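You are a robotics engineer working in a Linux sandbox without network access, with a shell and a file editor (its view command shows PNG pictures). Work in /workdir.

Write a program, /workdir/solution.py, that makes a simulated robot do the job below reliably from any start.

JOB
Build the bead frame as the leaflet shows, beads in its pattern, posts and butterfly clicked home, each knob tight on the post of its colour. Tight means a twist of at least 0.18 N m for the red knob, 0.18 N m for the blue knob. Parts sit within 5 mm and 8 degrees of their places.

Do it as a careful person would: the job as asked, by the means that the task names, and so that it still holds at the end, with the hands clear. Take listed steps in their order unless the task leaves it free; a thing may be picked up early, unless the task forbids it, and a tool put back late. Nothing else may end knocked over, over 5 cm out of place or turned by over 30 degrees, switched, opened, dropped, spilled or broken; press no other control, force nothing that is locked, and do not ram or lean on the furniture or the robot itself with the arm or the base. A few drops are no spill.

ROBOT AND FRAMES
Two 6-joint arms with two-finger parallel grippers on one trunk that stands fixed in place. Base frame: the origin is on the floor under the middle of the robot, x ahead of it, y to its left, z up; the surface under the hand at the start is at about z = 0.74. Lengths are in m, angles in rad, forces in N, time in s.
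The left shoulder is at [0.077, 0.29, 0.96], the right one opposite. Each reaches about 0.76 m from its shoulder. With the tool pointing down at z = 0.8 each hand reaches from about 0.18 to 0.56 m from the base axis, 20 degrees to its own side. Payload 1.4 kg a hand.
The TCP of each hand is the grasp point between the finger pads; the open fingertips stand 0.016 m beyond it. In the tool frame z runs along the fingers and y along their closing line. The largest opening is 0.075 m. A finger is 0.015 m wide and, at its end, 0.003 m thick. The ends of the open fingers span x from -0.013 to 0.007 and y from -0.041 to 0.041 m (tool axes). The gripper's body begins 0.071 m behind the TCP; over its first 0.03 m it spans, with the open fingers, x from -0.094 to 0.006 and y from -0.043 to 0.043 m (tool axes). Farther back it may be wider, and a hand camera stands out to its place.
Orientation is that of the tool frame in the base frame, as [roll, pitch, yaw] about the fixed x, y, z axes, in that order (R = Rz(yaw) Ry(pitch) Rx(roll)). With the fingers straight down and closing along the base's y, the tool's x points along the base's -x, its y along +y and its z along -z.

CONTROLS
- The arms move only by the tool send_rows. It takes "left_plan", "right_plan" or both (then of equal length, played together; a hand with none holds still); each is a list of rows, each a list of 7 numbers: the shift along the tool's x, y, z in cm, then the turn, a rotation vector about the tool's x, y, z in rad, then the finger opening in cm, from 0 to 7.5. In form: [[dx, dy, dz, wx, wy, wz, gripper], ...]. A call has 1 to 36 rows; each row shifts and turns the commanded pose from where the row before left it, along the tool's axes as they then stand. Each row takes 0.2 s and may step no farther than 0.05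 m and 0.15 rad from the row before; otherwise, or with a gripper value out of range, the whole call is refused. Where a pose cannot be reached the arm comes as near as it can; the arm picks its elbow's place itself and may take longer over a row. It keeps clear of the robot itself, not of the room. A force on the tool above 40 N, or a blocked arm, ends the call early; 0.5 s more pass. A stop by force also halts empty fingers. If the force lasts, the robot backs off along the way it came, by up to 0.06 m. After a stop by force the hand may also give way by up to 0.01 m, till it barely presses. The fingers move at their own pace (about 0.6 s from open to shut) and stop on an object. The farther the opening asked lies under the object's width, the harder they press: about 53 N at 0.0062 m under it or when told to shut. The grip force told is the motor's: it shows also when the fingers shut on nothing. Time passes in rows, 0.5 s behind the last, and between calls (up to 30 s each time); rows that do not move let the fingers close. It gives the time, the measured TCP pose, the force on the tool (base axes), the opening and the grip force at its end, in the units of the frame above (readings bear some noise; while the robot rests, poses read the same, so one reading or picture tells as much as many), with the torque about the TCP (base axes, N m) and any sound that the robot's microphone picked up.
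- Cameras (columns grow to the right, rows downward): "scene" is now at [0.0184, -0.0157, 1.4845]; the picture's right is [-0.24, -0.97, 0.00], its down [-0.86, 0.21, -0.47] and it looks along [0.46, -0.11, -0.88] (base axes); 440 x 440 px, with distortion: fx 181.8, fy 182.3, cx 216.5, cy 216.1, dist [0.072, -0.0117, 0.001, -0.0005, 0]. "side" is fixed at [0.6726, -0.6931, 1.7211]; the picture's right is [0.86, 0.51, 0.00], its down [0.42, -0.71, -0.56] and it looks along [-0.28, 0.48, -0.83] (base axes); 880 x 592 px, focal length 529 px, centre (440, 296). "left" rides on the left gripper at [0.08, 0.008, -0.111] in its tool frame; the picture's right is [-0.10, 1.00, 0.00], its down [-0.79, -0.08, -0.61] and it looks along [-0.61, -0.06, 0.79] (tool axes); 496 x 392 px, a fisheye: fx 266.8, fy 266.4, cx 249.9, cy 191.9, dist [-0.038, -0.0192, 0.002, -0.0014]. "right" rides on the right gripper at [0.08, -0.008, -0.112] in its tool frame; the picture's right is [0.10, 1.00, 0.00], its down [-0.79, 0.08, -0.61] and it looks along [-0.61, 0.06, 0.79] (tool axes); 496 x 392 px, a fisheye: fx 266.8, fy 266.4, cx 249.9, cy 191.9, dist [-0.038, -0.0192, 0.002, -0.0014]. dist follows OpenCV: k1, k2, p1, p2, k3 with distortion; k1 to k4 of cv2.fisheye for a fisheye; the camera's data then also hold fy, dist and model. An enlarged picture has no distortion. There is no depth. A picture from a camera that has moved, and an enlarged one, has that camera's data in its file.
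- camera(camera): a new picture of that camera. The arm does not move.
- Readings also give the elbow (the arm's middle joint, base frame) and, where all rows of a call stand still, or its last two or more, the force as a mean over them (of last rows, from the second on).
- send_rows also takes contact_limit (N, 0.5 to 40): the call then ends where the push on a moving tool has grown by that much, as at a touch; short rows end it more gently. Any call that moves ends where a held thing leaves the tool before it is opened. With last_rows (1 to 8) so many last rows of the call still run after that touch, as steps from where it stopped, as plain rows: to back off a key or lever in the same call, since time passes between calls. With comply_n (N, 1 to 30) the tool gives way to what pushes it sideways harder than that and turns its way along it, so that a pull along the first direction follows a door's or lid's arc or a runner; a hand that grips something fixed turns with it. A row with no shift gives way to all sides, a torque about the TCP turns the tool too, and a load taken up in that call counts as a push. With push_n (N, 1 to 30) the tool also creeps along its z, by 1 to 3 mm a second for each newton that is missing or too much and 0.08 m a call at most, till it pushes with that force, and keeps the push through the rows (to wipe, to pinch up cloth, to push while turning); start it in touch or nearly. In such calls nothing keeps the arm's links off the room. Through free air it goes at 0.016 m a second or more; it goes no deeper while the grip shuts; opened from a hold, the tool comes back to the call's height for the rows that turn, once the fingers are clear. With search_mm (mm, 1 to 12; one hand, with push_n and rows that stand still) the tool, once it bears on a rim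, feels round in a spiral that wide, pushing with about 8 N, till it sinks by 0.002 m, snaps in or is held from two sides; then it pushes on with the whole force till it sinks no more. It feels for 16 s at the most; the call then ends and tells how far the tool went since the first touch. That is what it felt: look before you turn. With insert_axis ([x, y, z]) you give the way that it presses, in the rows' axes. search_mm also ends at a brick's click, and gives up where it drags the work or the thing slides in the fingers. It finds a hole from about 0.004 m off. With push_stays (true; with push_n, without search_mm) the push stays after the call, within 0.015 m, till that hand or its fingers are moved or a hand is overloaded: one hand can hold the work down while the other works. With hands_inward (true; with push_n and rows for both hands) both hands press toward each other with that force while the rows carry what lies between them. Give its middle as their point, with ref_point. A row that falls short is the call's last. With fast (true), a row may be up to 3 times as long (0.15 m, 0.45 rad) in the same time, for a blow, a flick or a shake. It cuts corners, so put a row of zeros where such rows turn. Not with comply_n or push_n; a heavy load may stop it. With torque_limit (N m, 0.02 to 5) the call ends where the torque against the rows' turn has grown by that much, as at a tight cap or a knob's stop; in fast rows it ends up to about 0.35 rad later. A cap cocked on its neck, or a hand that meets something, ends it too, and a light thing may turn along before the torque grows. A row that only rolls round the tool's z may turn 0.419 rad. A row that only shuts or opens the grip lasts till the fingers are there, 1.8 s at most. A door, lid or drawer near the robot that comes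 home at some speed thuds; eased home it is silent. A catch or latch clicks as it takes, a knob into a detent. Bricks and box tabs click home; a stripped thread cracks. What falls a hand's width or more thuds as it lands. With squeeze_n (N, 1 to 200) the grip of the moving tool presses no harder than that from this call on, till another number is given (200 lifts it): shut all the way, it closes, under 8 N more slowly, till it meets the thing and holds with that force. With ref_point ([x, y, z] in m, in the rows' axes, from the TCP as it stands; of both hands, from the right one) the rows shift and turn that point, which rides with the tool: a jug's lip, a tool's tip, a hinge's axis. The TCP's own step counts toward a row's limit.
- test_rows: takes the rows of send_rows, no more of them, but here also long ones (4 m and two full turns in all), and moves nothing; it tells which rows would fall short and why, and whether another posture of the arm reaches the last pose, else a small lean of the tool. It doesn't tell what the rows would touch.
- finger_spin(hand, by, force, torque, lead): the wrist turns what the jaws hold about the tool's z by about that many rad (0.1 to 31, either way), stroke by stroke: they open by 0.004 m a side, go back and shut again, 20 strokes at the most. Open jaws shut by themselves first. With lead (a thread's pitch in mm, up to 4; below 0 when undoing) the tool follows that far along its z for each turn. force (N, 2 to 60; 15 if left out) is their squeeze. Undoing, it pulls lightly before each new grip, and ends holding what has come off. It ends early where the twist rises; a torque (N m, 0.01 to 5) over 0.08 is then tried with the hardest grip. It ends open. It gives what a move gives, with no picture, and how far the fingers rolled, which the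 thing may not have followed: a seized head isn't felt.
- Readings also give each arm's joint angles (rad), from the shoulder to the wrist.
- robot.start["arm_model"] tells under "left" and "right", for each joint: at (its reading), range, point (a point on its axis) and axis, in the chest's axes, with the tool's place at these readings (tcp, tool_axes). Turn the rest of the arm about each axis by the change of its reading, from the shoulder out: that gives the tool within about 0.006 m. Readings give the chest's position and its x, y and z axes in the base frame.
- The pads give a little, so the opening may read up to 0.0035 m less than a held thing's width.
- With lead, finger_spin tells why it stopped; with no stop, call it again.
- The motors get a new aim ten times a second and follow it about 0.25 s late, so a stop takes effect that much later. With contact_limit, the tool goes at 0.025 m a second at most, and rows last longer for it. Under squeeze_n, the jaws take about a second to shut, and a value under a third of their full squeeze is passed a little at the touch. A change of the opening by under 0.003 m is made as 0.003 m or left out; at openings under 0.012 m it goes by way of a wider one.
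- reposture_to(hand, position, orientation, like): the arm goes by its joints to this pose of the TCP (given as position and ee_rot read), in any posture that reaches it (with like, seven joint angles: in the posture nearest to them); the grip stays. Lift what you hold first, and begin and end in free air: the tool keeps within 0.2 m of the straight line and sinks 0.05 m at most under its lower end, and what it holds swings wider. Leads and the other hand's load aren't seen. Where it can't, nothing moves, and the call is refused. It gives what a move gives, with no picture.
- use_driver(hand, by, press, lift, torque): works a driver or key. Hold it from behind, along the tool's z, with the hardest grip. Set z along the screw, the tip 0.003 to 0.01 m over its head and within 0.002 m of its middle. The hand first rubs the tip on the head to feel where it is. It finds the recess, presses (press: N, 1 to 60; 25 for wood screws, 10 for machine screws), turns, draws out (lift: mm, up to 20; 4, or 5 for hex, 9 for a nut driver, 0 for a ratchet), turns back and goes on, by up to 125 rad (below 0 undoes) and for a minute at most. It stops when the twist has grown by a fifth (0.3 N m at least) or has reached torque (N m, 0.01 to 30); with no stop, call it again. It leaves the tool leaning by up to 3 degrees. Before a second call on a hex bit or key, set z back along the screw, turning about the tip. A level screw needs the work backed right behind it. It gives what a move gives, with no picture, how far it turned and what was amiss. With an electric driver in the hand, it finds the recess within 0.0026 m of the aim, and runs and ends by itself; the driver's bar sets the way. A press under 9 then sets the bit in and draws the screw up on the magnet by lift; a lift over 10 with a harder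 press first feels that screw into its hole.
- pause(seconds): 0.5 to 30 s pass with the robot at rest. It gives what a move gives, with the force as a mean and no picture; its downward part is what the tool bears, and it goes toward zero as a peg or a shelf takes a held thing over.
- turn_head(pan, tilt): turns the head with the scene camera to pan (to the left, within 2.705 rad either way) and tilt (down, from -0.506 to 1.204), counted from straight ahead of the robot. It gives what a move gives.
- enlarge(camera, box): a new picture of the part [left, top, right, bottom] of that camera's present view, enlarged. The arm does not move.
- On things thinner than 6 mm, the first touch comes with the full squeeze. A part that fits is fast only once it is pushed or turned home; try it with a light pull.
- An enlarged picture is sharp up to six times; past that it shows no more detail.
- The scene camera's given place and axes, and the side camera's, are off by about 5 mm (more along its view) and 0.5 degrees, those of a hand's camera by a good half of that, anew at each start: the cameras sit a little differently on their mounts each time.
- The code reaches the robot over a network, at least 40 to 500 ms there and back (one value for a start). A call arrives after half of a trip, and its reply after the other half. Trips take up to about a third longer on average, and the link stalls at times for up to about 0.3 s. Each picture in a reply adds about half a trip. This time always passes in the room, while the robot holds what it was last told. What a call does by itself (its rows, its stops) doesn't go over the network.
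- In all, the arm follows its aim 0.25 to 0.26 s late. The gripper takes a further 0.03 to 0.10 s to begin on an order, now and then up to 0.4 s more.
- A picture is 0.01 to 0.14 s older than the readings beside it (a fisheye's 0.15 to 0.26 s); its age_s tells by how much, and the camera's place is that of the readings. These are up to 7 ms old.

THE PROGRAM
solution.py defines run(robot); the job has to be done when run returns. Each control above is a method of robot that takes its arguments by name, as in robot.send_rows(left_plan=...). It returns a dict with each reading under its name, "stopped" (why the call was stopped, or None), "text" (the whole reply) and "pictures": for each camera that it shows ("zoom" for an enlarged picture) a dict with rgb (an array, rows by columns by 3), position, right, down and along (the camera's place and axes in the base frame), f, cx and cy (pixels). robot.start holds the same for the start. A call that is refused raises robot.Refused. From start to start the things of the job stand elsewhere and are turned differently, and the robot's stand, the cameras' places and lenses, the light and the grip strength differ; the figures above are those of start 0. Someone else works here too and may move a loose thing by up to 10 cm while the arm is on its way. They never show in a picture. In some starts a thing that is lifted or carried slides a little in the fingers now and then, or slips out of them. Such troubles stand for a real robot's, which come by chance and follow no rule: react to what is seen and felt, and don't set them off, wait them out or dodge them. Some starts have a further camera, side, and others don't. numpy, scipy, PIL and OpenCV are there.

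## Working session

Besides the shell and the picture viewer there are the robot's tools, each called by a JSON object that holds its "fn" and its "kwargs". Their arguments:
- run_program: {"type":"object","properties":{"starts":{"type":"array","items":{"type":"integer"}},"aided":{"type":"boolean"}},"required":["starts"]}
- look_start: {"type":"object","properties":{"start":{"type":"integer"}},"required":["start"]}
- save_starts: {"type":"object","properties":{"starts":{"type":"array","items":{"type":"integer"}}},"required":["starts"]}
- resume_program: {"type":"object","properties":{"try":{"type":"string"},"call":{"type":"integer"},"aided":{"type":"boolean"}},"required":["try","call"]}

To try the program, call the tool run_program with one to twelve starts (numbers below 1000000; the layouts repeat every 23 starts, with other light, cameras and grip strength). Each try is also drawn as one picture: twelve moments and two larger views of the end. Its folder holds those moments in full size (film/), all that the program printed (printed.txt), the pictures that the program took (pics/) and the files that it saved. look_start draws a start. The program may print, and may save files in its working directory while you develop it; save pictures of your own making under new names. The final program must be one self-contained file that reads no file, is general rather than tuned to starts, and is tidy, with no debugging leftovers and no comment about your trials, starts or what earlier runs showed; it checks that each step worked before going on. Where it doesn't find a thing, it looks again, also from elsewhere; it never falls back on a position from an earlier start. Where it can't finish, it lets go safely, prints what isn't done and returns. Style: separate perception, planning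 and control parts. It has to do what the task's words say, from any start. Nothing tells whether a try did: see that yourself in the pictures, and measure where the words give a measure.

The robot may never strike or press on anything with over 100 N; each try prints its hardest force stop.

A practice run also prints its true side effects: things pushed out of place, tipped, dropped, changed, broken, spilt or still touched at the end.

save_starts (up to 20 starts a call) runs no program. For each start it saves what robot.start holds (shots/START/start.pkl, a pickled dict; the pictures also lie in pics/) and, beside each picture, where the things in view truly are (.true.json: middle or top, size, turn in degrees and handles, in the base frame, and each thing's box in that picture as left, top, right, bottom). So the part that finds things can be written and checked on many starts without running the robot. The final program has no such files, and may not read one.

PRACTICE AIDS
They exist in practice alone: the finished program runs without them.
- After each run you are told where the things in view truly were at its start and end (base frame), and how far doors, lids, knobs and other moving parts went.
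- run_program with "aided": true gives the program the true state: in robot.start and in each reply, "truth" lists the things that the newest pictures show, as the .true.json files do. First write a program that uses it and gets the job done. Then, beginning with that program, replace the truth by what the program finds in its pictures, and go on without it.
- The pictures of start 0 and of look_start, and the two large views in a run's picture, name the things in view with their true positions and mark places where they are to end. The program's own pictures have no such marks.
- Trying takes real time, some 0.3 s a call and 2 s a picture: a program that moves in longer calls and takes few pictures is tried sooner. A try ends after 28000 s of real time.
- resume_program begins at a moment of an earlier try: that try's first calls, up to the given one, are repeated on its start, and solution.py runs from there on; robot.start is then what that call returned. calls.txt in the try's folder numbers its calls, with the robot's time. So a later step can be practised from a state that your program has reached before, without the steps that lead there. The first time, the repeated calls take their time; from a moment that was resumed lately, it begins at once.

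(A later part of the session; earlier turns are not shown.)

```bash
cd /workdir && sed -n 330,625p src/f_planning.py
```

```text
    steps += [Step(colour + " post", x, BASE_TOP - TENON, TENON, 0.001) for colour, x in POST_PLACES.items()]
    steps += [Step("rail", 0, RAIL_SEAT, STUD_TOP - POST_TOP)]
    steps += [Step(colour + " knob", x, RAIL_SEAT + RAIL_HEIGHT, STUD_TOP - POST_TOP - RAIL_HEIGHT, 0.0075, slant=3 * DEG)
              for colour, x in POST_PLACES.items()]
    return steps + [Step("butterfly", 0, RAIL_SEAT + RAIL_HEIGHT - PEG, PEG, 0.001, slant=33 * DEG)]


def frame_before(step, steps, site):
    """The parts that stand on the site when the step's turn comes."""
    return [Thing("base", site)] + [Thing(done.kind, site @ done.seat) for done in steps[:steps.index(step)]]


KNOB_GRASP = frame(Z * 0.022, DOWN)


def about_knob(knob, yaws):
    """Tool poses that hold the knob from above at these yaws."""
    return np.array([flat(*knob.pose[:2, 3], yaw, knob.pose[2, 3]) @ KNOB_GRASP for yaw in yaws])


def stroke(model, knob, tool, way):
    """Tool poses about the knob, from the tool's yaw to the end of the wrist's range; way is -1 for clockwise."""
    poses = about_knob(knob, heading(tool @ inverse(KNOB_GRASP)) + way * np.arange(0, 4.6, 0.06))
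    joints = model.solve(poses)
    roll = joints[:, 5] * np.sign(np.median(np.diff(joints[:, 5])))
    others = model.slack(np.c_[joints[:, :5], np.zeros(len(joints))])
    return poses[:max(1, int(np.cumprod((roll < JOINT_RANGE[5, 1] - 0.2) & (others > 0.03)).sum()))]


def reaches(models, points):
    """The level distances of points from the left and the right shoulder."""
    return np.stack([model.reach(points) for model in models.values()], -1)


class Floor:
    """A map of how far each cell of the table is from each thing, and from the table's edge."""

    def __init__(self, things, table):
        self.things, self.table = things, table
        self.distances = [self.distance_map(thing) for thing in things]

    @staticmethod
    def cells(points):
        return (points[..., :2] - MAP_CORNER) / CELL

    def distance_map(self, thing):
        free = np.ones(MAP_SIZE[::-1], np.float32)
        for pose, solid in thing.bodies():
            hull = cv2.convexHull(self.cells(apply(pose, solid.corners)).astype(np.float32))
            paint(MAP_SIZE, hull[:, 0], 0, free)
        return cv2.distanceTransform(free.astype(np.uint8), cv2.DIST_L2, 5) * CELL

    @staticmethod
    def footprints(shape, poses):
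        sparse = shape.skin[np.unique(np.round(apply(poses[0], shape.skin)[:, :2] / 0.012), axis=0, return_index=True)[1]]
        return apply(poses, sparse)[..., :2]

    def distances_to(self, shape, poses):
        """For each pose of the shape, its distance from each thing."""
        cells = np.round(self.cells(self.footprints(shape, poses))).astype(int)
        column, row = np.moveaxis(np.clip(cells, 0, np.array(MAP_SIZE) - 1), -1, 0)
        return np.array([distance[row, column].min(1) for distance in self.distances]).T

    def room(self, shape, poses):
        """For each pose of the shape: its distance from each thing, and from the table's edge."""
        points = self.footprints(shape, poses)
        return self.distances_to(shape, poses), np.minimum(points - self.table[0], self.table[1] - points).min((1, 2))


def building_sites(models, base, things, table):
    """Poses for the base from which the arms can do every step, the best first, each with the things in its way."""
    others = [thing for thing in things if thing is not base]
    poses = np.array([flat(x, y, yaw * DEG) for yaw in (90, 75, 105, 60, 120) for x in np.arange(0.28, 0.401, 0.01)
                      for y in np.arange(-0.34, 0.341, 0.015)])
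    poses = poses @ turn(Z * np.pi * (base.pose[1, 0] < 0))
    floor = Floor(others, table)
    room, edge = floor.room(base.shape, poses)
    fixed = np.array([thing.kind in ("stand", "leaflet") or thing.kind in STAND_DEPTH for thing in others])
    in_way = (room < np.where(fixed, 0.015, 0.020)) | (floor.room(SHAPES["rail"], poses)[0] < 0.06) & ~fixed
    posts = reaches(models, apply(poses, np.outer(list(POST_PLACES.values()), X)))
    rods = reaches(models, apply(poses, np.outer(ROD_PLACES, X))).max(1)
    costs = in_way.sum(1) + 2 * np.abs(poses[:, 0, 0]) + 30 * np.clip(posts.min(2).max(1) - 0.325, 0, 1)
    costs += 40 * np.clip(0.035 - edge, 0, 1) + 40 * np.clip(0.05 - room[:, fixed].min(1), 0, 1)
    for thing in others:
        taking = reaches(models, thing.centre)
        placing = posts.max(1) if "post" in thing.kind else rods
        if thing.kind not in ("stand", "leaflet") and "knob" not in thing.kind:
            effort = 5 * np.clip(taking - 0.55, 0, 1) + 5 * np.clip(placing - 0.42, 0, 1)
            costs += np.minimum(np.where((taking < 0.68) & (placing < 0.60), effort, np.inf).min(1), 1.5 + 3 * (thing.kind in STAND_DEPTH))
    costs[(edge < 0.012) | (in_way & fixed).any(1) | (posts.min(2).max(1) > KNOB_REACH) | (posts.min((1, 2)) < 0.22)] = np.inf
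    return [(poses[i], [thing for thing, hit in zip(others, in_way[i]) if hit]) for i in np.argsort(costs) if costs[i] < np.inf]


def hemmed_in(models, thing, others, built):
    """Whether the built parts will make it much harder to take the thing from where it lies."""
    if np.linalg.norm(thing.centre - built[0].centre) > 0.3:
        return False
    now, later = (Planner(models, thing, others + more).transfer(Goal([thing.pose], 0.0)) for more in ([], built))
    return bool(now) and (not later or later.cost > now.cost + 3)


def setting_down(shape, pose, tipped):
    """The goal of leaving a part at this pose; tipped, a squat one may also be let go aslant, to fall flat by itself."""
    poses = pose @ shape.twins
    if tipped and shape.radius < 0.035:
        tips = [frame(shape.centre) @ turn(axis * angle * DEG) @ frame(-shape.centre) for axis in (X, Y) for angle in (-22, 22)]
        poses = np.vstack([poses] + [poses @ tip for tip in tips])
        poses[:, 2, 3] += TABLE - apply(poses, shape.corners)[..., 2].min(1)
    return Goal(poses, 0.02, 0.008 * (tipped or lean(pose) > 1))


def settled(shape, pose):
    """The pose in which a part comes to rest when it is let go on the table at this one."""
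    ups = np.array([twin[:3, :3] @ rest[2, :3] for rest in shape.rests for twin in shape.twins])
    up = pose[:3, :3] @ ups[np.argmax(ups @ pose[2, :3])]
    axis = np.cross(up, Z)
    pose = frame(apply(pose, shape.centre)) @ turn(axis / np.sinc(np.arccos(min(up[2], 1)) / np.pi)) @ frame(axes=pose[:3, :3]) @ frame(-shape.centre)
    return raised(pose, TABLE - apply(pose, shape.corners)[:, 2].min())


def stopover(models, thing, others, table, goal, keep_clear=()):
    """A transfer to a free place on the table from which the thing can go on to the goal, or at least nearer to that."""
    shape, planner = thing.shape, Planner(models, thing, others)
    floor = Floor(others + list(keep_clear), table)
    places = np.array([(x, y) for x in np.arange(0.22, 0.62, 0.02) for y in np.arange(-0.8, 0.6, 0.02)])
    tall = np.array([apply(other.pose, other.shape.corners)[:, 2].max() > TABLE + 0.06 or other in keep_clear
                     for other in floor.things])
    target = reaches(models, goal.poses[0, :3, 3])
    beyond = 100 * (target - KNOB_REACH) if goal.slant < 0.1 else 10 * (target - 0.47)
    onward = (8 * np.abs(reaches(models, places) - 0.34) + np.maximum(beyond, 0)).min(1)
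    giving = (8 * np.clip(reaches(models, places) - 0.42, 0, 1) + 100 * (reaches(models, places) > 0.66) + 20 * np.clip(
        reaches(models, thing.centre) - max(0.6, reaches(models, thing.centre).min()), 0, 1)).min(1)
    fallback, righted = None, False
    for rest in sorted((rest for rest in shape.rests if lean(rest) < lean(thing.pose) + 0.5 or len(shape.rests) == 1), key=lean):
        round_ = lean(rest) < 0.1 and shape.order > 4
        yaws = np.arange(0, 360 / shape.order if lean(rest) < 0.1 else 360, 30) * DEG
        options = []
        for yaw in yaws[:1] if round_ else yaws:
            poses = np.array([shift(*place) for place in places]) @ flat(0, 0, yaw) @ rest
            room, edge = floor.room(shape, poses)
            costs = onward + giving + np.linalg.norm(places - thing.centre[:2], axis=1)
            costs += 60 * np.clip(np.where(tall, 0.075, 0.04) - room, 0, 1).max(1) + 50 * np.clip(0.06 - edge, 0, 1)
            costs[(room < np.where(tall, 0.03, 0.02)).any(1) | (edge < 0.015)] = np.inf
            for _ in range(8):
                options.append((costs.min(), poses[np.argmin(costs)]))
                costs[np.linalg.norm(places - places[np.argmin(costs)], axis=1) < 0.05] = np.inf
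        for cost, pose in sorted(options, key=lambda option: option[0])[:16]:
            tipped = abs(abs(rest[2, 2]) - abs(thing.pose[2, 2])) > 0.5
            if plan := cost < 50 and planner.transfer(setting_down(shape, pose, tipped), effort=80):
                then = Planner(models, Thing(thing.kind, settled(shape, plan.end)), others + list(keep_clear))
                upright = setting_down(shape, flat(*then.thing.centre[:2], 0), True)
                if then.transfer(goal, effort=80) or not righted and shape.radius < 0.05 and lean(rest) > 1 and then.transfer(upright, effort=80):
                    return plan
                fallback, righted = fallback or plan, righted or lean(rest) < 0.1
    return fallback or None


def resting_place(models, hand, load, others, table):
    """A free place on the table where the hand can put what it holds, at worst just as it is held; or None."""
    shape, floor, options = load.thing.shape, Floor(others, table), []
    as_held = frame(axes=load.thing.pose[:3, :3]) @ frame(-shape.centre)
    as_held = raised(as_held, -apply(as_held, shape.corners)[:, 2].min())
    places = np.array([(x, y) for x in np.arange(0.22, 0.62, 0.02) for y in np.arange(-0.8, 0.6, 0.02)])
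    places = places[np.abs(models[hand].reach(places) - 0.38) < 0.15]
    for rest, yaw in itertools.product(shape.rests + [as_held], np.arange(0, 360, 30) * DEG):
        poses = np.array([shift(*place) for place in places]) @ flat(0, 0, yaw) @ rest
        room, edge = floor.room(shape, poses)
        costs = 5 * np.abs(models[hand].reach(places) - 0.36) + 60 * np.clip(0.07 - np.minimum(room.min(1), edge), 0, 1)
        costs += (20 if rest is as_held else 3 * lean(rest)) + RANDOM.uniform(0, 0.2, len(costs))
        options += [(costs[i], poses[i]) for i in np.argsort(costs)[:12:4] if min(room[i].min(), edge[i]) > 0.015]
    planner = Planner(models, load.thing, others)
    for _, pose in sorted(options, key=lambda option: option[0]):
        end = planner.best_end(hand, inverse(load.pose), load.width, Goal(pose @ shape.twins, 0.03, 0.022))
        if end is not None:
            return end
    return None


def finger_strokes(thing, length, azimuth, hooks):
    """Costs and tool poses with which shut fingers draw the thing nearer by its far rim.

    Rolled on its side, the hand can lie flatter and so reach farther than it can for a grasp.
    The hook is how far the fingertips get below the rim; short of the rim, they press on the top.
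    """
    corners, outward = apply(thing.pose, thing.shape.corners) - thing.centre, flat(0, 0, azimuth)[:3, 0]
    steps = np.linspace(0, length + 0.005, 7)
    for hook, slant, roll in itertools.product(hooks, np.arange(44, 70, 3) * DEG, np.array([90, -90, 105, -105, 75, -75]) * DEG):
        slope = 83 * DEG - slant
        rim = corners[np.argmax(corners @ (outward * np.sin(slope) + Z * np.cos(slope)))]
        start = thing.centre + outward * (rim @ outward + hook / np.tan(slope)) + Z * (rim[2] + 0.003 - max(hook, 0.005))
        tools = np.tile(np.eye(4), (len(steps), 1, 1))
        tools[:, :3, :3] = spins(2, azimuth) @ spins(1, 1.5 * steps - slant) @ DOWN @ spins(2, roll)
        tools[:, :3, 3] = start - np.outer(steps, outward)
        yield slant ** 2 - 200 * hook + 3 * abs(np.cos(roll)), tools @ shift(z=-FINGERTIP)


def stick_strokes(thing, length, azimuth, load):
    """Costs and tool poses with which the foot of a tall load, leaning outward, draws the thing nearer."""
    far = (apply(inverse(flat(*thing.centre[:2], azimuth)) @ thing.pose, thing.shape.corners)).max(0)
    axis = load.pose[:3, 2] * np.sign(load.pose[2, 2])
    for tilt in np.arange(0, 41, 5) * DEG:
        tool = frame(axes=spins(1, -np.arctan2(axis[0], axis[2]) - tilt) @ DOWN)
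        points = apply(tool @ load.pose, np.vstack([load.thing.shape.skin, load.thing.shape.corners]))
        points, tool = points + Z * (lift := 0.006 - points[:, 2].min()), raised(tool, lift)
        foot = points[points[:, 2] < far[2] + 0.004]
        tool = shift(far[0] + 0.008 - foot[:, 0].min(), -(foot[:, 1].min() + foot[:, 1].max()) / 2) @ tool
        yield 3 * abs(tilt - 0.3), np.array([flat(*thing.centre[:2], azimuth) @ shift(-step) @ tool
                                             for step in np.linspace(0, length + 0.008, 7)])


def rake(model, thing, others, load=None, hooks=(0.009, 0.006, 0.003, 0.0, -0.002, -0.004), slack=0.2):
    """The tool's poses as a hand, empty or with a tall load, comes down and draws a far thing nearer, and the thing's way.

    From the first and the last of the poses the hand's camera sees the thing.
    """
    floor, options, above = Floor(others, None), [], 0.055 if load else 0.03
    room = Room(model, others, load.width, (load.thing, load.pose)) if load else Room(model, others, 0.0)
    for length, swerve in itertools.product((0.08, 0.06, 0.04), np.array([0, 12, -12, 24, -24]) * DEG):
        azimuth = np.arctan2(*(thing.centre - shoulder(model.hand))[1::-1]) + swerve
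        way = -length * flat(0, 0, azimuth)[:3, 0]
        if floor.distances_to(thing.shape, np.array([frame(way * share) @ thing.pose for share in (0.5, 0.75, 1)])).min() > 0.010:
            strokes = stick_strokes(thing, length, azimuth, load) if load else finger_strokes(thing, length, azimuth, hooks)
            options += [(cost - 25 * length + abs(swerve), tools, way) for cost, tools in strokes]
    for _, tools, way in sorted(options, key=lambda option: option[0]):
        if model.slack(model.solve(tools)).min() > (slack if load else 0.06) and all(
                room.clearance_at(some).min() > 0.005 for some in (tools[::6], tools[1:6], raised(tools[::6], above))):
            tools = [raised(tools[0], above * share) for share in (1, 0.7, 0.4, 0.2)] + [*tools, raised(tools[-1], above)]
            if not load:
                return np.array(tools), way
            for aside in (frame(side * unit(np.cross(way, Z))) for side in (0.06, -0.06)):
                if all(room.clearance_at(between(tool, aside @ tool, 4)).min() > 0.005 for tool in (tools[0], tools[-1])):
                    return np.array([aside @ tools[0], *tools, aside @ tools[-1]]), way
    return None


def beyond_fingers(model, thing, others):
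    """Whether a small thing lies so far off that even fingertips cannot hook it, once the rods and posts are gone."""
    low = [other for other in others if not other.shape.tall or other.kind == "leaflet"]
    return thing.shape.radius < 0.05 and model.reach(thing.centre) > 0.67 and not rake(model, thing, low, hooks=(0.005,))


def errand(models, hand, stick, thing, others, goal):
    """A transfer of a tall part to its goal by a grasp that lets it rake the far thing nearer on the way; or None."""
    for slant in np.array([20, 30, 40, 50]) * DEG:
        planner = Planner(models, stick, others + [thing])
        tools = stick.pose @ planner.grasps
        planner.costs[(tools[:, 2, 0] > -np.sin(slant - 0.02)) | (tools[:, 2, 3] < TABLE + 0.11)] = np.inf
        plan = planner.transfer(goal, [hand])
        if plan and rake(models[hand], thing, others, Load(stick, inverse(plan.grasp), plan.width), slack=0.22):
            return plan
    return None


def lookouts(room, points, things, count, farthest=0.45):
    """Varied postures in the open from which the hand's camera sees most of the points."""
    target = points.mean(0)
    joints = RANDOM.uniform((-1.2, -0.2, 0.8, 0.2, 1.2, -1.5), (1.2, 1.3, 2.2, 1.4, 1.95, 1.5), (6000, 6))
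    tools = room.model.tool(joints)
    cameras = tools @ room.model.mount
    rays = target - cameras[:, :3, 3]
    distances = np.linalg.norm(rays, axis=1)
    good = ((unit(rays) * cameras[:, :3, 2]).sum(1) > np.cos(32 * DEG)) & (unit(rays)[:, 2] < -0.5) & (distances > 0.16)
    good &= (tools[:, 2, 2] < -0.6) & (tools[:, 0, 3] > 0.2)
    good = np.flatnonzero(good & (distances < max(farthest, np.min(distances[good], initial=9) + 0.1)))[:250]
    good = good[room.clearance(joints[good]) > room.margin + 0.005] if len(good) else good
    hand, shares = gripper_solids(WIDEST), []
    for i in good:
        seen = unit(apply(inverse(cameras[i]), points))[:, 2] > np.cos(42 * DEG)
        shares.append((seen & ~hidden(cameras[i, :3, 3], points, [(tools[i], s) for s in hand] + bodies_of(things))).mean())
    chosen, shares = [], np.array(shares)
    while len(chosen) < count and shares.max(initial=0) > 0.3:
        apart = np.min([np.linalg.norm((joints[good] - other) * (1, 1, 1, 1, 1, 0.5), axis=1) for other in chosen], 0) if chosen else 0
        best = np.argmax((2 * np.minimum(shares, 0.8) - 2 * distances[good] + np.minimum(apart, 1.0)) - 9 * (shares <= 0.3))
        chosen.append(joints[good[best]])
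        shares[best] = 0
    return chosen


def showing_pose(room, tool, load, things, base, head):
    """A pose near the tool's in which the cameras see the load against a background of another colour."""
    options, model = [], room.model
    for along, across in itertools.product((0, 0.05, -0.05)[:1 + 2 * ("post" in load.thing.kind)], (0, 0.04, -0.04, 0.065, -0.065)):
        pose = frame(base[:3, :2] @ (along, across)) @ tool
        if room.clearance_at(between(tool, pose, 6)).min() > 0.008:
            views = [blank_view(pose @ model.mount, [(pose, solid) for solid in gripper_solids(load.width)])]
            views += [blank_view(head, arm_bodies(model, model.solve(pose), load.width))] * int(load.thing.shape.tall)
            bodies, merit = Thing(load.thing.kind, pose @ load.pose).bodies(), 0
            foot = min(apply(place, solid.corners)[:, 2].min() for place, solid in bodies) + TENON * ("post" in load.thing.kind)
            for view in views:
                heights = outline(view, bodies, bodies_of(things) + view.blinds)[0][:, 2]
                merit += np.sqrt(len(heights) + 5 * (heights < foot + 0.02).sum())
            options.append((merit * (1 - np.hypot(along, across)), pose))
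    return max(options, key=lambda option: option[0], default=(0, tool))[1]
```

```bash
cd /workdir && cat src/d_vision.py
```

```text
# ======================================================================================
# Perception: colours, and fitting the outlines of known shapes to pictures.
# ======================================================================================

TINTS = {"red": (0, 16, 0.11, 2), "wood": (27, 10, 0.045, 0.33), "yellow": (45, 10.5, 0.16, 2),
         "green": (138, 28, 0.075, 2), "blue": (222, 22, 0.08, 2), "purple": (282, 34, 0.06, 2)}
LACQUERS = set(TINTS) - {"wood"}
GREY_PATCH = {"scene": np.s_[300:, 100:340], "left": np.s_[270:380, 150:350], "right": np.s_[270:380, 150:350]}
WIDEST_RAY = 64 * DEG
GLARE, GLOOM, SHEEN = 195, 20, 0.4


def chroma(rgb):
    r, g, b = np.moveaxis(rgb, -1, 0)
    total = r + g + b + 10
    return (r - (g + b) / 2) / total, 0.866 * (g - b) / total


def tint(rgb, colour):
    """How surely white-balanced pixels have the named colour, from 0 to 1."""
    hue, width, palest, deepest = TINTS[colour]
    x, y = chroma(rgb)
    off = np.abs((np.degrees(np.arctan2(y, x)) - hue + 180) % 360 - 180)
    depth = np.hypot(x, y)
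    inside = np.minimum((width - off) / 6, np.minimum(depth - palest, deepest - depth) / 0.04)
    return np.clip(inside + 0.5, 0, 1)


def white_balance(name, picture):
    """Channel gains that make the robot's own body grey."""
    pixels = picture["rgb"][GREY_PATCH[name]].reshape(-1, 3).astype(np.float32)
    pixels = pixels[(pixels.min(1) > 15) & (pixels.max(1) < 235)]
    return 1 / np.median(pixels / pixels.mean(1, keepdims=True), axis=0)


def given_pose(picture):
    axes = np.c_[picture["right"], picture["down"], picture["along"]]
    return frame(picture["position"], Rotation.from_matrix(axes).as_matrix())


def lens_pixels(picture, points):
    """Where points, in the camera's axes, lie in its full picture."""
    x, y, z = points.T
    radius, k = np.hypot(x, y) + 1e-9, picture["dist"]
    if picture["model"] == "fisheye":
        t = np.minimum(np.arctan2(radius, z), 1.2)
        bent = t * (1 + k[0] * t ** 2 + k[1] * t ** 4 + k[2] * t ** 6 + k[3] * t ** 8)
    else:
        t = np.minimum(radius / np.maximum(z, 1e-3), 1.8)
        bent = t * (1 + k[0] * t ** 2 + k[1] * t ** 4 + k[4] * t ** 6)
    return np.c_[picture["f"] * x * bent / radius + picture["cx"], picture["fy"] * y * bent / radius + picture["cy"]]


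class View:
    """A white-balanced picture without distortion.

    blinds are the robot's bodies that may be in it. play is how far it may be shifted against other cameras' views.
    """

    def __init__(self, rgb, focal, middle, pose, blinds=(), valid=None):
        self.rgb = cv2.GaussianBlur(rgb.astype(np.float32), (0, 0), 0.7)
        self.focal, self.middle, self.pose, self.blinds = focal, np.array(middle, float), pose, list(blinds)
        self.size = np.array(rgb.shape[1::-1])
        if valid is None:
            columns, rows = np.meshgrid(*(np.arange(n) - m for n, m in zip(self.size, self.middle)))
            valid = np.hypot(columns, rows) < focal * np.tan(WIDEST_RAY) if self.blinds else np.ones(rgb.shape[:2])
        self.valid = cv2.erode(valid.astype(np.uint8), np.ones((7, 7)), borderValue=0).astype(np.float32)
        self.tints, self.reading, self.play = {}, None, 0.0

    @property
    def eye(self):
        return self.pose[:3, 3]

    @property
    def lens(self):
        return np.array([[self.focal, 0, self.middle[0]], [0, self.focal, self.middle[1]], [0, 0, 1]])

    def local(self, points):
        return (points - self.eye) @ self.pose[:3, :3]

    def pixels(self, points):
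        local = self.local(points)
        return local[..., :2] / np.maximum(local[..., 2:], 0.005) * self.focal + self.middle

    def reach(self, pose):
        """How many pixels from a guessed outline to look for its edges."""
        return np.clip(0.003 * self.focal / np.linalg.norm(pose[:3, 3] - self.eye), 4, 16)

    def tint(self, colour):
        if colour not in self.tints:
            self.tints[colour] = tint(self.rgb, colour)
        return self.tints[colour]

    def corners(self, pose, solid):
        """The corners of as much of the solid as lies before the camera."""
        corners = apply(pose, solid.corners)
        depth = self.local(corners)[:, 2] - 0.02
        front, back = np.flatnonzero(depth > 0)[:, None], np.flatnonzero(depth <= 0)
        cut = corners[front] + (corners[back] - corners[front]) * (depth[front] / (depth[front] - depth[back]))[..., None]
        return np.vstack([corners[depth > 0], cut.reshape(-1, 3)])

    def silhouette(self, pose, solid):
        pixels = self.pixels(self.corners(pose, solid)).astype(np.float32)
        return cv2.convexHull(pixels)[:, 0] if len(pixels) else np.full((3, 2), -9.0)

    def slopes(self, points, origin):
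        """The derivatives of the points' pixels by a nudge about the origin: points x 2 x 6."""
        local = self.local(points)
        rows = (np.eye(3)[:2] - local[:, :2, None] / local[:, None, 2:] * Z) * self.focal / local[:, None, 2:]
        rows = rows @ self.pose[:3, :3].T
        return np.concatenate([rows, np.cross((points - origin)[:, None], rows)], -1)

    def near(self, bodies, points, pad):
        """Those of the bodies that overlap the points in this picture."""
        pixels = self.pixels(points)
        low, high = pixels.min(0) - pad, pixels.max(0) + pad
        boxes = [self.pixels(apply(pose, solid.bounds)) for pose, solid in bodies]
        return [body for body, box in zip(bodies, boxes) if (box.max(0) > low).all() and (box.min(0) < high).all()]


def blank_view(pose, blinds):
    """A wide view without a picture, to tell what a camera would see."""
    return View(np.zeros((520, 520, 3)), 200, (260, 260), pose, blinds)


def sample(image, pixels):
    pixels = np.atleast_2d(pixels).astype(np.float32)
    if pixels.size == 0:
        return np.zeros(pixels.shape[:-1] + image.shape[2:], np.float32)
    grid = pixels if pixels.ndim == 3 else pixels[None]
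    values = cv2.remap(image, grid[..., 0], grid[..., 1], cv2.INTER_LINEAR)
    return values if pixels.ndim == 3 else values[0]


def hidden(eye, points, bodies, grow=0.0):
    covered = np.zeros(len(points), bool)
    for pose, solid in bodies:
        back = inverse(pose)
        covered |= solid.hides(apply(back, eye), apply(back, points), grow)
    return covered


def within(polygon, pixels):
    """Which of the pixels lie inside the convex polygon."""
    sides, offsets = np.roll(polygon, -1, 0) - polygon, pixels[:, None] - polygon
    return (sides[:, 0] * offsets[..., 1] > sides[:, 1] * offsets[..., 0]).all(1)


def stitch(views, axes, focal, middle, size):
    """Joins views from one place into a single view with the given axes and lens."""
    joined = View(np.zeros((8, 8, 3)), focal, middle, frame(views[0].eye, axes))
    rgb, best = np.zeros(size[::-1] + (3,), np.float32), np.zeros(size[::-1], np.float32)
    for view in views:
        warp = joined.lens @ axes.T @ view.pose[:3, :3] @ np.linalg.inv(view.lens)
        inset = cv2.distanceTransform(view.valid.astype(np.uint8), cv2.DIST_L1, 3)
        tile, weight = cv2.warpPerspective(view.rgb, warp, size), cv2.warpPerspective(inset, warp, size)
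        shared = (weight > 1) & (best > 1)
        if shared.sum() > 200:
            tile *= np.median(rgb[shared].sum(1) / (tile[shared].sum(1) + 1))
        better = weight > best
        rgb[better], best[better] = tile[better], weight[better]
    return View(rgb, focal, middle, joined.pose, views[0].blinds, best > 1)


def spread(pose, shifts, turns, axes=np.eye(3), pivot=None):
    """The nudges of one standard deviation, as columns: along and about the axes through the pivot."""
    arm = np.zeros(3) if pivot is None else pose[:3, 3] - pivot
    return np.block([[axes * shifts, np.cross(axes.T, arm).T * turns], [np.zeros((3, 3)), axes * turns]])


def outline(view, bodies, others):
    """Visible points on the outlines of the coloured bodies: places, pixels, outward normals, colours, and sheens.

    Lacquer mirrors the room where it is seen aslant. Such a sheen is likely at the far rim of a top, and may lie at any
    rim that has the colour a little farther in.
    """
    found, polygons = [], [view.silhouette(*body) for body in bodies]
    for pose, solid in bodies:
        corners = view.corners(pose, solid)
        if solid.colour is None or len(corners) < 3:
            continue
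        depth, pixels = view.local(corners)[:, 2], view.pixels(corners)
        ring = cv2.convexHull(pixels.astype(np.float32), returnPoints=False)[:, 0]
        a, b = ring, np.roll(ring, -1)
        sides = pixels[b] - pixels[a]
        ends = np.cumsum(np.linalg.norm(sides, axis=1))
        places = np.linspace(0, ends[-1], int(np.clip(ends[-1] / 5, 40, 4000)), endpoint=False) + 0.5
        i = np.minimum(np.searchsorted(ends, places), len(ring) - 1)
        t = 1 - (ends[i] - places) / np.linalg.norm(sides[i], axis=1)
        t = (t * depth[a[i]] / (t * depth[a[i]] + (1 - t) * depth[b[i]]))[:, None]
        points = corners[a[i]] * (1 - t) + corners[b[i]] * t
        shown = np.flatnonzero(sample(view.valid, view.pixels(points)) > 0.99)
        i, points = (column[shown[::len(shown) // 200 + 1]] for column in (i, points))
        nearer = points + unit(view.eye - points) * 0.002 * (solid.colour == "dark")
        clear = ~hidden(view.eye, nearer, [body for body in bodies if body[1].colour != solid.colour], 0.0003)
        clear &= ~hidden(view.eye, points, others, 0.001)
        clear &= ~hidden(view.eye, view.eye + 4 * (points - view.eye), [body for body in others if body[1].colour == solid.colour], 0.001)
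        for (_, other), polygon in zip(bodies, polygons):
            if other is not solid and other.colour == solid.colour:
                clear &= ~within(polygon, view.pixels(points))
        normals = unit(np.c_[sides[i, 1], -sides[i, 0]])
        upward = ((view.pixels(points + 0.001 * Z) - view.pixels(points)) * normals).sum(1) > 0
        sheens = np.zeros(len(points), bool)
        if solid.colour in LACQUERS:
            inner = sample(view.rgb, view.pixels(points) - normals * 0.004 * view.focal / depth.mean())
            sheens = upward & (points[:, 2] > corners[:, 2].max() - 0.007) | (tint(inner, solid.colour) > 0.5)
        found.append((points[clear], normals[clear], np.full(clear.sum(), solid.colour), sheens[clear]))
    if not found:
        return np.zeros((0, 3)), np.zeros((0, 2)), np.zeros((0, 2)), np.zeros(0, str), np.zeros(0, bool)
    points, *rest = (np.concatenate(column) for column in zip(*found))
    return points, view.pixels(points), *rest


def nearest_edges(view, pixels, normals, colours, sheens, reach):
    """How far along each normal the colour ends at an edge (nan where there is none), and what each finding is worth.

    Under a sheen any edge will do. A finding is worth little where glare or gloom may hide the true edge.
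    """
    span = int(2 * reach) + 1
    steps = np.arange(-span - 3, span + 4.0)
    strips = sample(view.rgb, pixels[:, None] + normals[:, None] * steps[:, None])
    light = strips.mean(2)
    inside = np.clip(2 - 2.7 * light / (light.max(1, keepdims=True) + 1), 0, 1)
    for colour in set(colours) - {"dark"}:
        inside[colours == colour] = tint(strips[colours == colour], colour)
    contrast = np.linalg.norm(strips[:, 2:] - strips[:, :-2], axis=2)[:, 1:-1]
    merit = np.minimum(contrast[:, 1:-1], 40) * np.clip(inside[:, :-6] - inside[:, 6:], SHEEN * sheens[:, None], 1)
    steps, row = steps[3:-3], np.arange(len(pixels))
    j = np.argmax(merit * np.exp(-(steps / (2 * reach)) ** 2), 1)
    good = merit[row, j] > 4
    for _ in range(2):
        j = np.clip(j + np.argmax(contrast[row[:, None], j[:, None] + np.arange(3)], 1) - 1, 0, len(steps) - 1)
    before, peak, after = contrast[row[:, None], j[:, None] + np.arange(3)].T
    offsets = steps[j] + np.clip(0.5 * (before - after) / np.minimum(before - 2 * peak + after, -1e-3), -1, 1)
    within = light[:, span - 2:span + 2]
    blank = (within.max(1) < GLOOM) | (within.min(1) > GLARE)
    light = light[row[:, None], j[:, None] + np.array([0, 3, 5, 6])]
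    glare = light[:, 1:].max(1) > np.maximum(GLARE, 1.15 * light[:, 0])
    return np.where(good, offsets, np.nan), np.where(np.where(good, glare, blank) & (colours != "dark"), 0.2, 1.0)


class Fit:
    """A fitted pose. support is the share of the visible outline that lies on edges.

    firmness is the same share with each point counted by its say in the pose, so that the end of a rod weighs as much
    as a side. loose is the nudge that moves the points without an edge by a pixel, and the others least.
    """

    def __init__(self, pose, seen, support=0.0, firmness=0.0, information=np.zeros((6, 6)), loose=np.zeros(6)):
        self.pose, self.seen, self.support, self.information, self.loose = pose, seen, support, information, loose
        self.merit = (support + firmness) / 2


def fit_outline(views, solids, pose, doubt, others=(), reach=6.0, start=None):
    """Refines the pose of solids that is known to within doubt (see spread), from their edges in the views.

    Further unknowns for each view let the whole outline swell or shrink a little, as blur and shading make it, and shift
    within the view's play.
    """
    prior, pose = pose, pose if start is None else start
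    amount = np.r_[np.linalg.lstsq(doubt, difference(pose, prior), rcond=None)[0], np.zeros(3 * len(views))]
    corners = apply(pose, np.vstack([solid.bounds for solid in solids]))
    blockers = [view.near(list(others) + view.blinds, corners, 3 * reach) for view in views]
    for reach in [reach * 0.6 ** i for i in range(12) if reach * 0.6 ** i > 1.6] + [1.5, 1.2]:
        rows = [np.zeros((0, len(amount) + 4))]
        for k, view in enumerate(views):
            points, pixels, normals, colours, sheens = outline(view, [(pose, solid) for solid in solids], blockers[k])
            if len(points) >= 6:
                scale = view.focal / view.local(points)[:, 2].mean()
                own = np.c_[np.full(len(points), np.hypot(0.25, 0.00022 * scale)), normals * view.play * scale]
                own = np.kron(np.eye(len(views))[k], own)
                offsets, worth = nearest_edges(view, pixels + normals * (own @ amount[6:, None]), normals, colours, sheens, reach)
                slopes = np.einsum("ni,nij->nj", normals, view.slopes(points, pose[:3, 3]))
                share = min(1, 20 / max(worth @ np.isfinite(offsets), 1))
                rows.append(np.c_[slopes, own, np.tile((scale, share), (len(points), 1)), worth, offsets])
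        rows = np.vstack(rows)
        slopes, (scales, shares, worth, offsets) = rows[:, :-4], rows[:, -4:].T
        if np.isfinite(offsets).sum() < 6:
            return Fit(pose, worth.sum())
        offsets, effects = np.nan_to_num(offsets, nan=1e6), np.c_[slopes[:, :6] @ doubt, slopes[:, 6:]]
        trust, step = shares * worth ** 2 / ((0.25 * reach) ** 2 + (0.0001 * scales) ** 2), np.zeros(len(amount))
        for i in range(6):
            errors = offsets - effects @ step
            weights = trust / (1 + (errors / (reach * max(0.5, 2 - i / 2) + 0.0001 * scales)) ** 2) ** 2
            normal = effects.T @ (effects * weights[:, None]) + np.eye(len(amount))
            step = np.linalg.solve(normal, effects.T @ (weights * offsets) - amount)
        amount = amount + step
        pose = nudged(prior, doubt @ amount[:6])
    whole = slopes.T @ (slopes * weights[:, None])
    information = whole[:6, :6] - whole[:6, 6:] @ np.linalg.solve(whole[6:, 6:] + np.eye(3 * len(views)), whole[6:, :6])
    on_edge, swollen = np.abs(errors) < 1.0 + 0.0004 * scales, 0.17 * max(0, np.abs(amount[6::3]).max() - 2.2)
    normal = effects.T @ (effects * trust[:, None]) + np.eye(len(amount))
    say = trust * (effects * np.linalg.solve(normal, effects.T).T).sum(1)
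    loose = eigh(effects.T @ (effects * (trust * ~on_edge)[:, None]), normal)[1][:, -1]
    return Fit(pose, worth.sum(), worth @ on_edge / worth.sum() - swollen, say @ on_edge / say.sum() - swollen, information,
               doubt @ loose[:6] / max(np.abs(effects @ loose).max(), 1e-6))


def paint(size, polygon, value, image=None):
    image = np.zeros(tuple(size[::-1]), np.float32) if image is None else image
    return cv2.fillConvexPoly(image, np.round(np.clip(polygon, -9000, 9000) * 8).astype(np.int32), value, cv2.LINE_8, 3)


def rough_match(view, solids, pose, doubt, others=()):
    """The pose, shifted within its doubt to where the colours in the picture suit it best."""
    corners = apply(pose, np.vstack([solid.corners for solid in solids]))
    slopes = view.slopes(corners.mean(0)[None], pose[:3, 3])[0] @ doubt
    scale, cover = 160 / view.size.max(), slopes @ slopes.T
    size = np.ceil(view.size * scale).astype(int)
    pad = int(np.clip(3.5 * np.sqrt(cover.trace()) * scale, 3, 70))
    known = cv2.resize(view.valid, tuple(size), interpolation=cv2.INTER_AREA)
    for body in view.blinds:
        paint(size, view.silhouette(*body) * scale, 0, known)
    masks = {}
    for solid in solids:
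        if solid.colour in TINTS:
            masks[solid.colour] = paint(size, view.silhouette(pose, solid) * scale, 1, masks.get(solid.colour))
    whole = np.max(list(masks.values()), axis=0)
    merit = 0
    for colour, mask in masks.items():
        evidence = cv2.resize(view.tint(colour), tuple(size), interpolation=cv2.INTER_AREA) - 0.4
        for other in others:
            if other[1].colour == colour:
                paint(size, view.silhouette(*other) * scale, 0, evidence)
        rim = cv2.dilate(mask, np.ones((7, 7))) * (1 - whole)
        merit = merit + cv2.matchTemplate(np.pad(evidence * known, pad), mask - rim, cv2.TM_CCORR)
    moves = np.stack(np.meshgrid(*[np.arange(-pad, pad + 1)] * 2), -1) / scale
    oddness = np.einsum("abi,ij,abj->ab", moves, np.linalg.inv(cover + np.eye(2)), moves)
    best = np.unravel_index(np.argmax(merit / max(whole.sum(), 1) - 0.004 * oddness), merit.shape)
    return nudged(pose, doubt @ slopes.T @ np.linalg.solve(cover + np.eye(2), moves[best]))


def locate(views, solids, pose, doubt, others=(), turns=(0,)):
    """The best fit within the doubt.

    It starts from the pose's rough match or the pose itself, also turned about its z, and then from places along the
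    way that the edges found so far leave open.
    """
    reach, best = max(6, views[0].reach(pose)), None
    for start, angle in itertools.product((rough_match(views[0], solids, pose, doubt, others), pose), turns):
        fit = fit_outline(views, solids, pose @ turn(Z * angle), doubt, others, reach, start @ turn(Z * angle))
        if best is None or fit.merit > best.merit:
            best, prior = fit, pose @ turn(Z * angle)
        if best.merit > 0.88:
            return best
    for start in [nudged(best.pose, best.loose * 2 * reach * k) for k in (1, -1, 2, -2, 3, -3) if best.support > 0.4]:
        if best.merit < 0.88 and np.linalg.norm(np.linalg.solve(doubt, difference(start, prior))) < 4:
            fit = fit_outline(views, solids, prior, doubt, others, reach, start)
            best = fit if fit.merit > best.merit + 0.03 else best
    return best


def colour_match(view, thing, others=(), solids=None):
    """The share of the visible face of the thing, or of these solids of it, that has its colour, and the share that is visible."""
    right = visible = total = 0
    blockers = view.near(list(others) + view.blinds, apply(thing.pose, thing.shape.corners), 2)
    for solid in solids or thing.shape.solids:
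        if solid.colour:
            blend = np.random.default_rng(0).dirichlet(np.full(8, 0.6), 300) @ solid.bounds
            points = apply(thing.pose, blend[solid.distance(blend) < -0.001])
            own = [(thing.pose, other) for other in thing.shape.solids if other.colour != solid.colour and (other.colour or not solids)]
            pixels = view.pixels(points)
            clear = (sample(view.valid, pixels) > 0.99) & ~hidden(view.eye, points, blockers + own, 0.0005)
            size = np.ptp(solid.bounds, axis=0).prod() ** (2 / 3) / len(points)
            right += size * tint(sample(view.rgb, pixels[clear]), solid.colour).sum()
            visible, total = visible + size * clear.sum(), total + size * len(points)
    return right / max(visible, 1e-9), visible / total


def hole_match(view, thing, others=()):
    """From -1 to 1: whether the holes that face the camera show dark; 0 if none can be seen."""
    votes = []
    ring = np.linspace(0, 2 * np.pi, 10, endpoint=False)
    for centre, axis, radius in thing.shape.holes:
        u = unit(np.cross(axis, (1, 2, 3)))
        circle = np.outer(np.cos(ring), u) + np.outer(np.sin(ring), np.cross(axis, u))
        inner, outer = (apply(thing.pose, centre + circle * r) for r in (0.45 * abs(radius), 1.3 * abs(radius) + 0.003))
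        facing = unit(view.eye - inner[0]) @ thing.pose[:3, :3] @ axis
        clear = (sample(view.valid, view.pixels(inner)) > 0.99) & ~hidden(view.eye, inner, list(others) + view.blinds)
        if facing > 0.3 and clear.mean() > 0.5:
            dark, light = (np.median(sample(view.rgb, view.pixels(p[clear])).sum(1)) for p in (inner, outer))
            votes.append(np.sign(radius) * np.clip((0.75 - dark / (light + 1)) / 0.2, -1, 1))
    return np.mean(votes) if votes else 0.0


class Calibration:
    """Finds the errors of both arms and of the head camera from their views of the base."""

    HEAD_DOUBT = np.r_[0.005, 0.005, 0.008, [0.009] * 3]

    def __init__(self, models):
        self.models, self.head_error = models, np.zeros(6)
        self.places, self.sightings = [], []

    def new_place(self, pose):
        self.places.append(np.r_[pose[:2, 3], heading(pose)])

    def camera_pose(self, name, reading):
        """The true pose of a camera; the reading is an arm's joint angles, or the head camera's given pose."""
        if name == "scene":
            return nudged(reading, self.head_error)
        model = self.models[name]
        return model.tool(model.true_joints(reading)) @ model.mount

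    def add(self, name, view, fit):
        play = spread(fit.pose, [0.0006] * 3, [0.002] * 3, pivot=view.eye) * (0.3 if name == "scene" else 1)
        noise = np.linalg.inv(fit.information + np.diag([1e3] * 3 + [10] * 3)) + play @ play.T
        weight = np.linalg.inv(np.linalg.cholesky(noise))
        self.sightings.append((name, view.reading, inverse(view.pose) @ fit.pose, weight, len(self.places) - 1))

    def solve(self):
        """Updates the errors, and returns the base's pose at its newest place."""
        size = len(ArmModel.DOUBT)

        def misses(x):
            for i, model in enumerate(self.models.values()):
                model.set_errors(ArmModel.EXPECTED + ArmModel.DOUBT * x[i * size:(i + 1) * size])
            self.head_error = self.HEAD_DOUBT * x[2 * size:2 * size + 6]
            self.places = list(places + 0.03 * x[2 * size + 6:].reshape(-1, 3))
            errors = np.array([weight @ difference(self.camera_pose(name, reading) @ seen, flat(*self.places[place]))
                               for name, reading, seen, weight, place in self.sightings])
            return np.r_[(errors / (1 + (errors ** 2).sum(1, keepdims=True) / 30) ** 0.25).ravel(), x]

        places = np.array(self.places)
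        start = [(model.errors - ArmModel.EXPECTED) / ArmModel.DOUBT for model in self.models.values()]
        start = np.r_[np.concatenate(start), self.head_error / self.HEAD_DOUBT, np.zeros(places.size)]
        misses(least_squares(misses, start, max_nfev=10).x)
        return flat(*self.places[-1])
```

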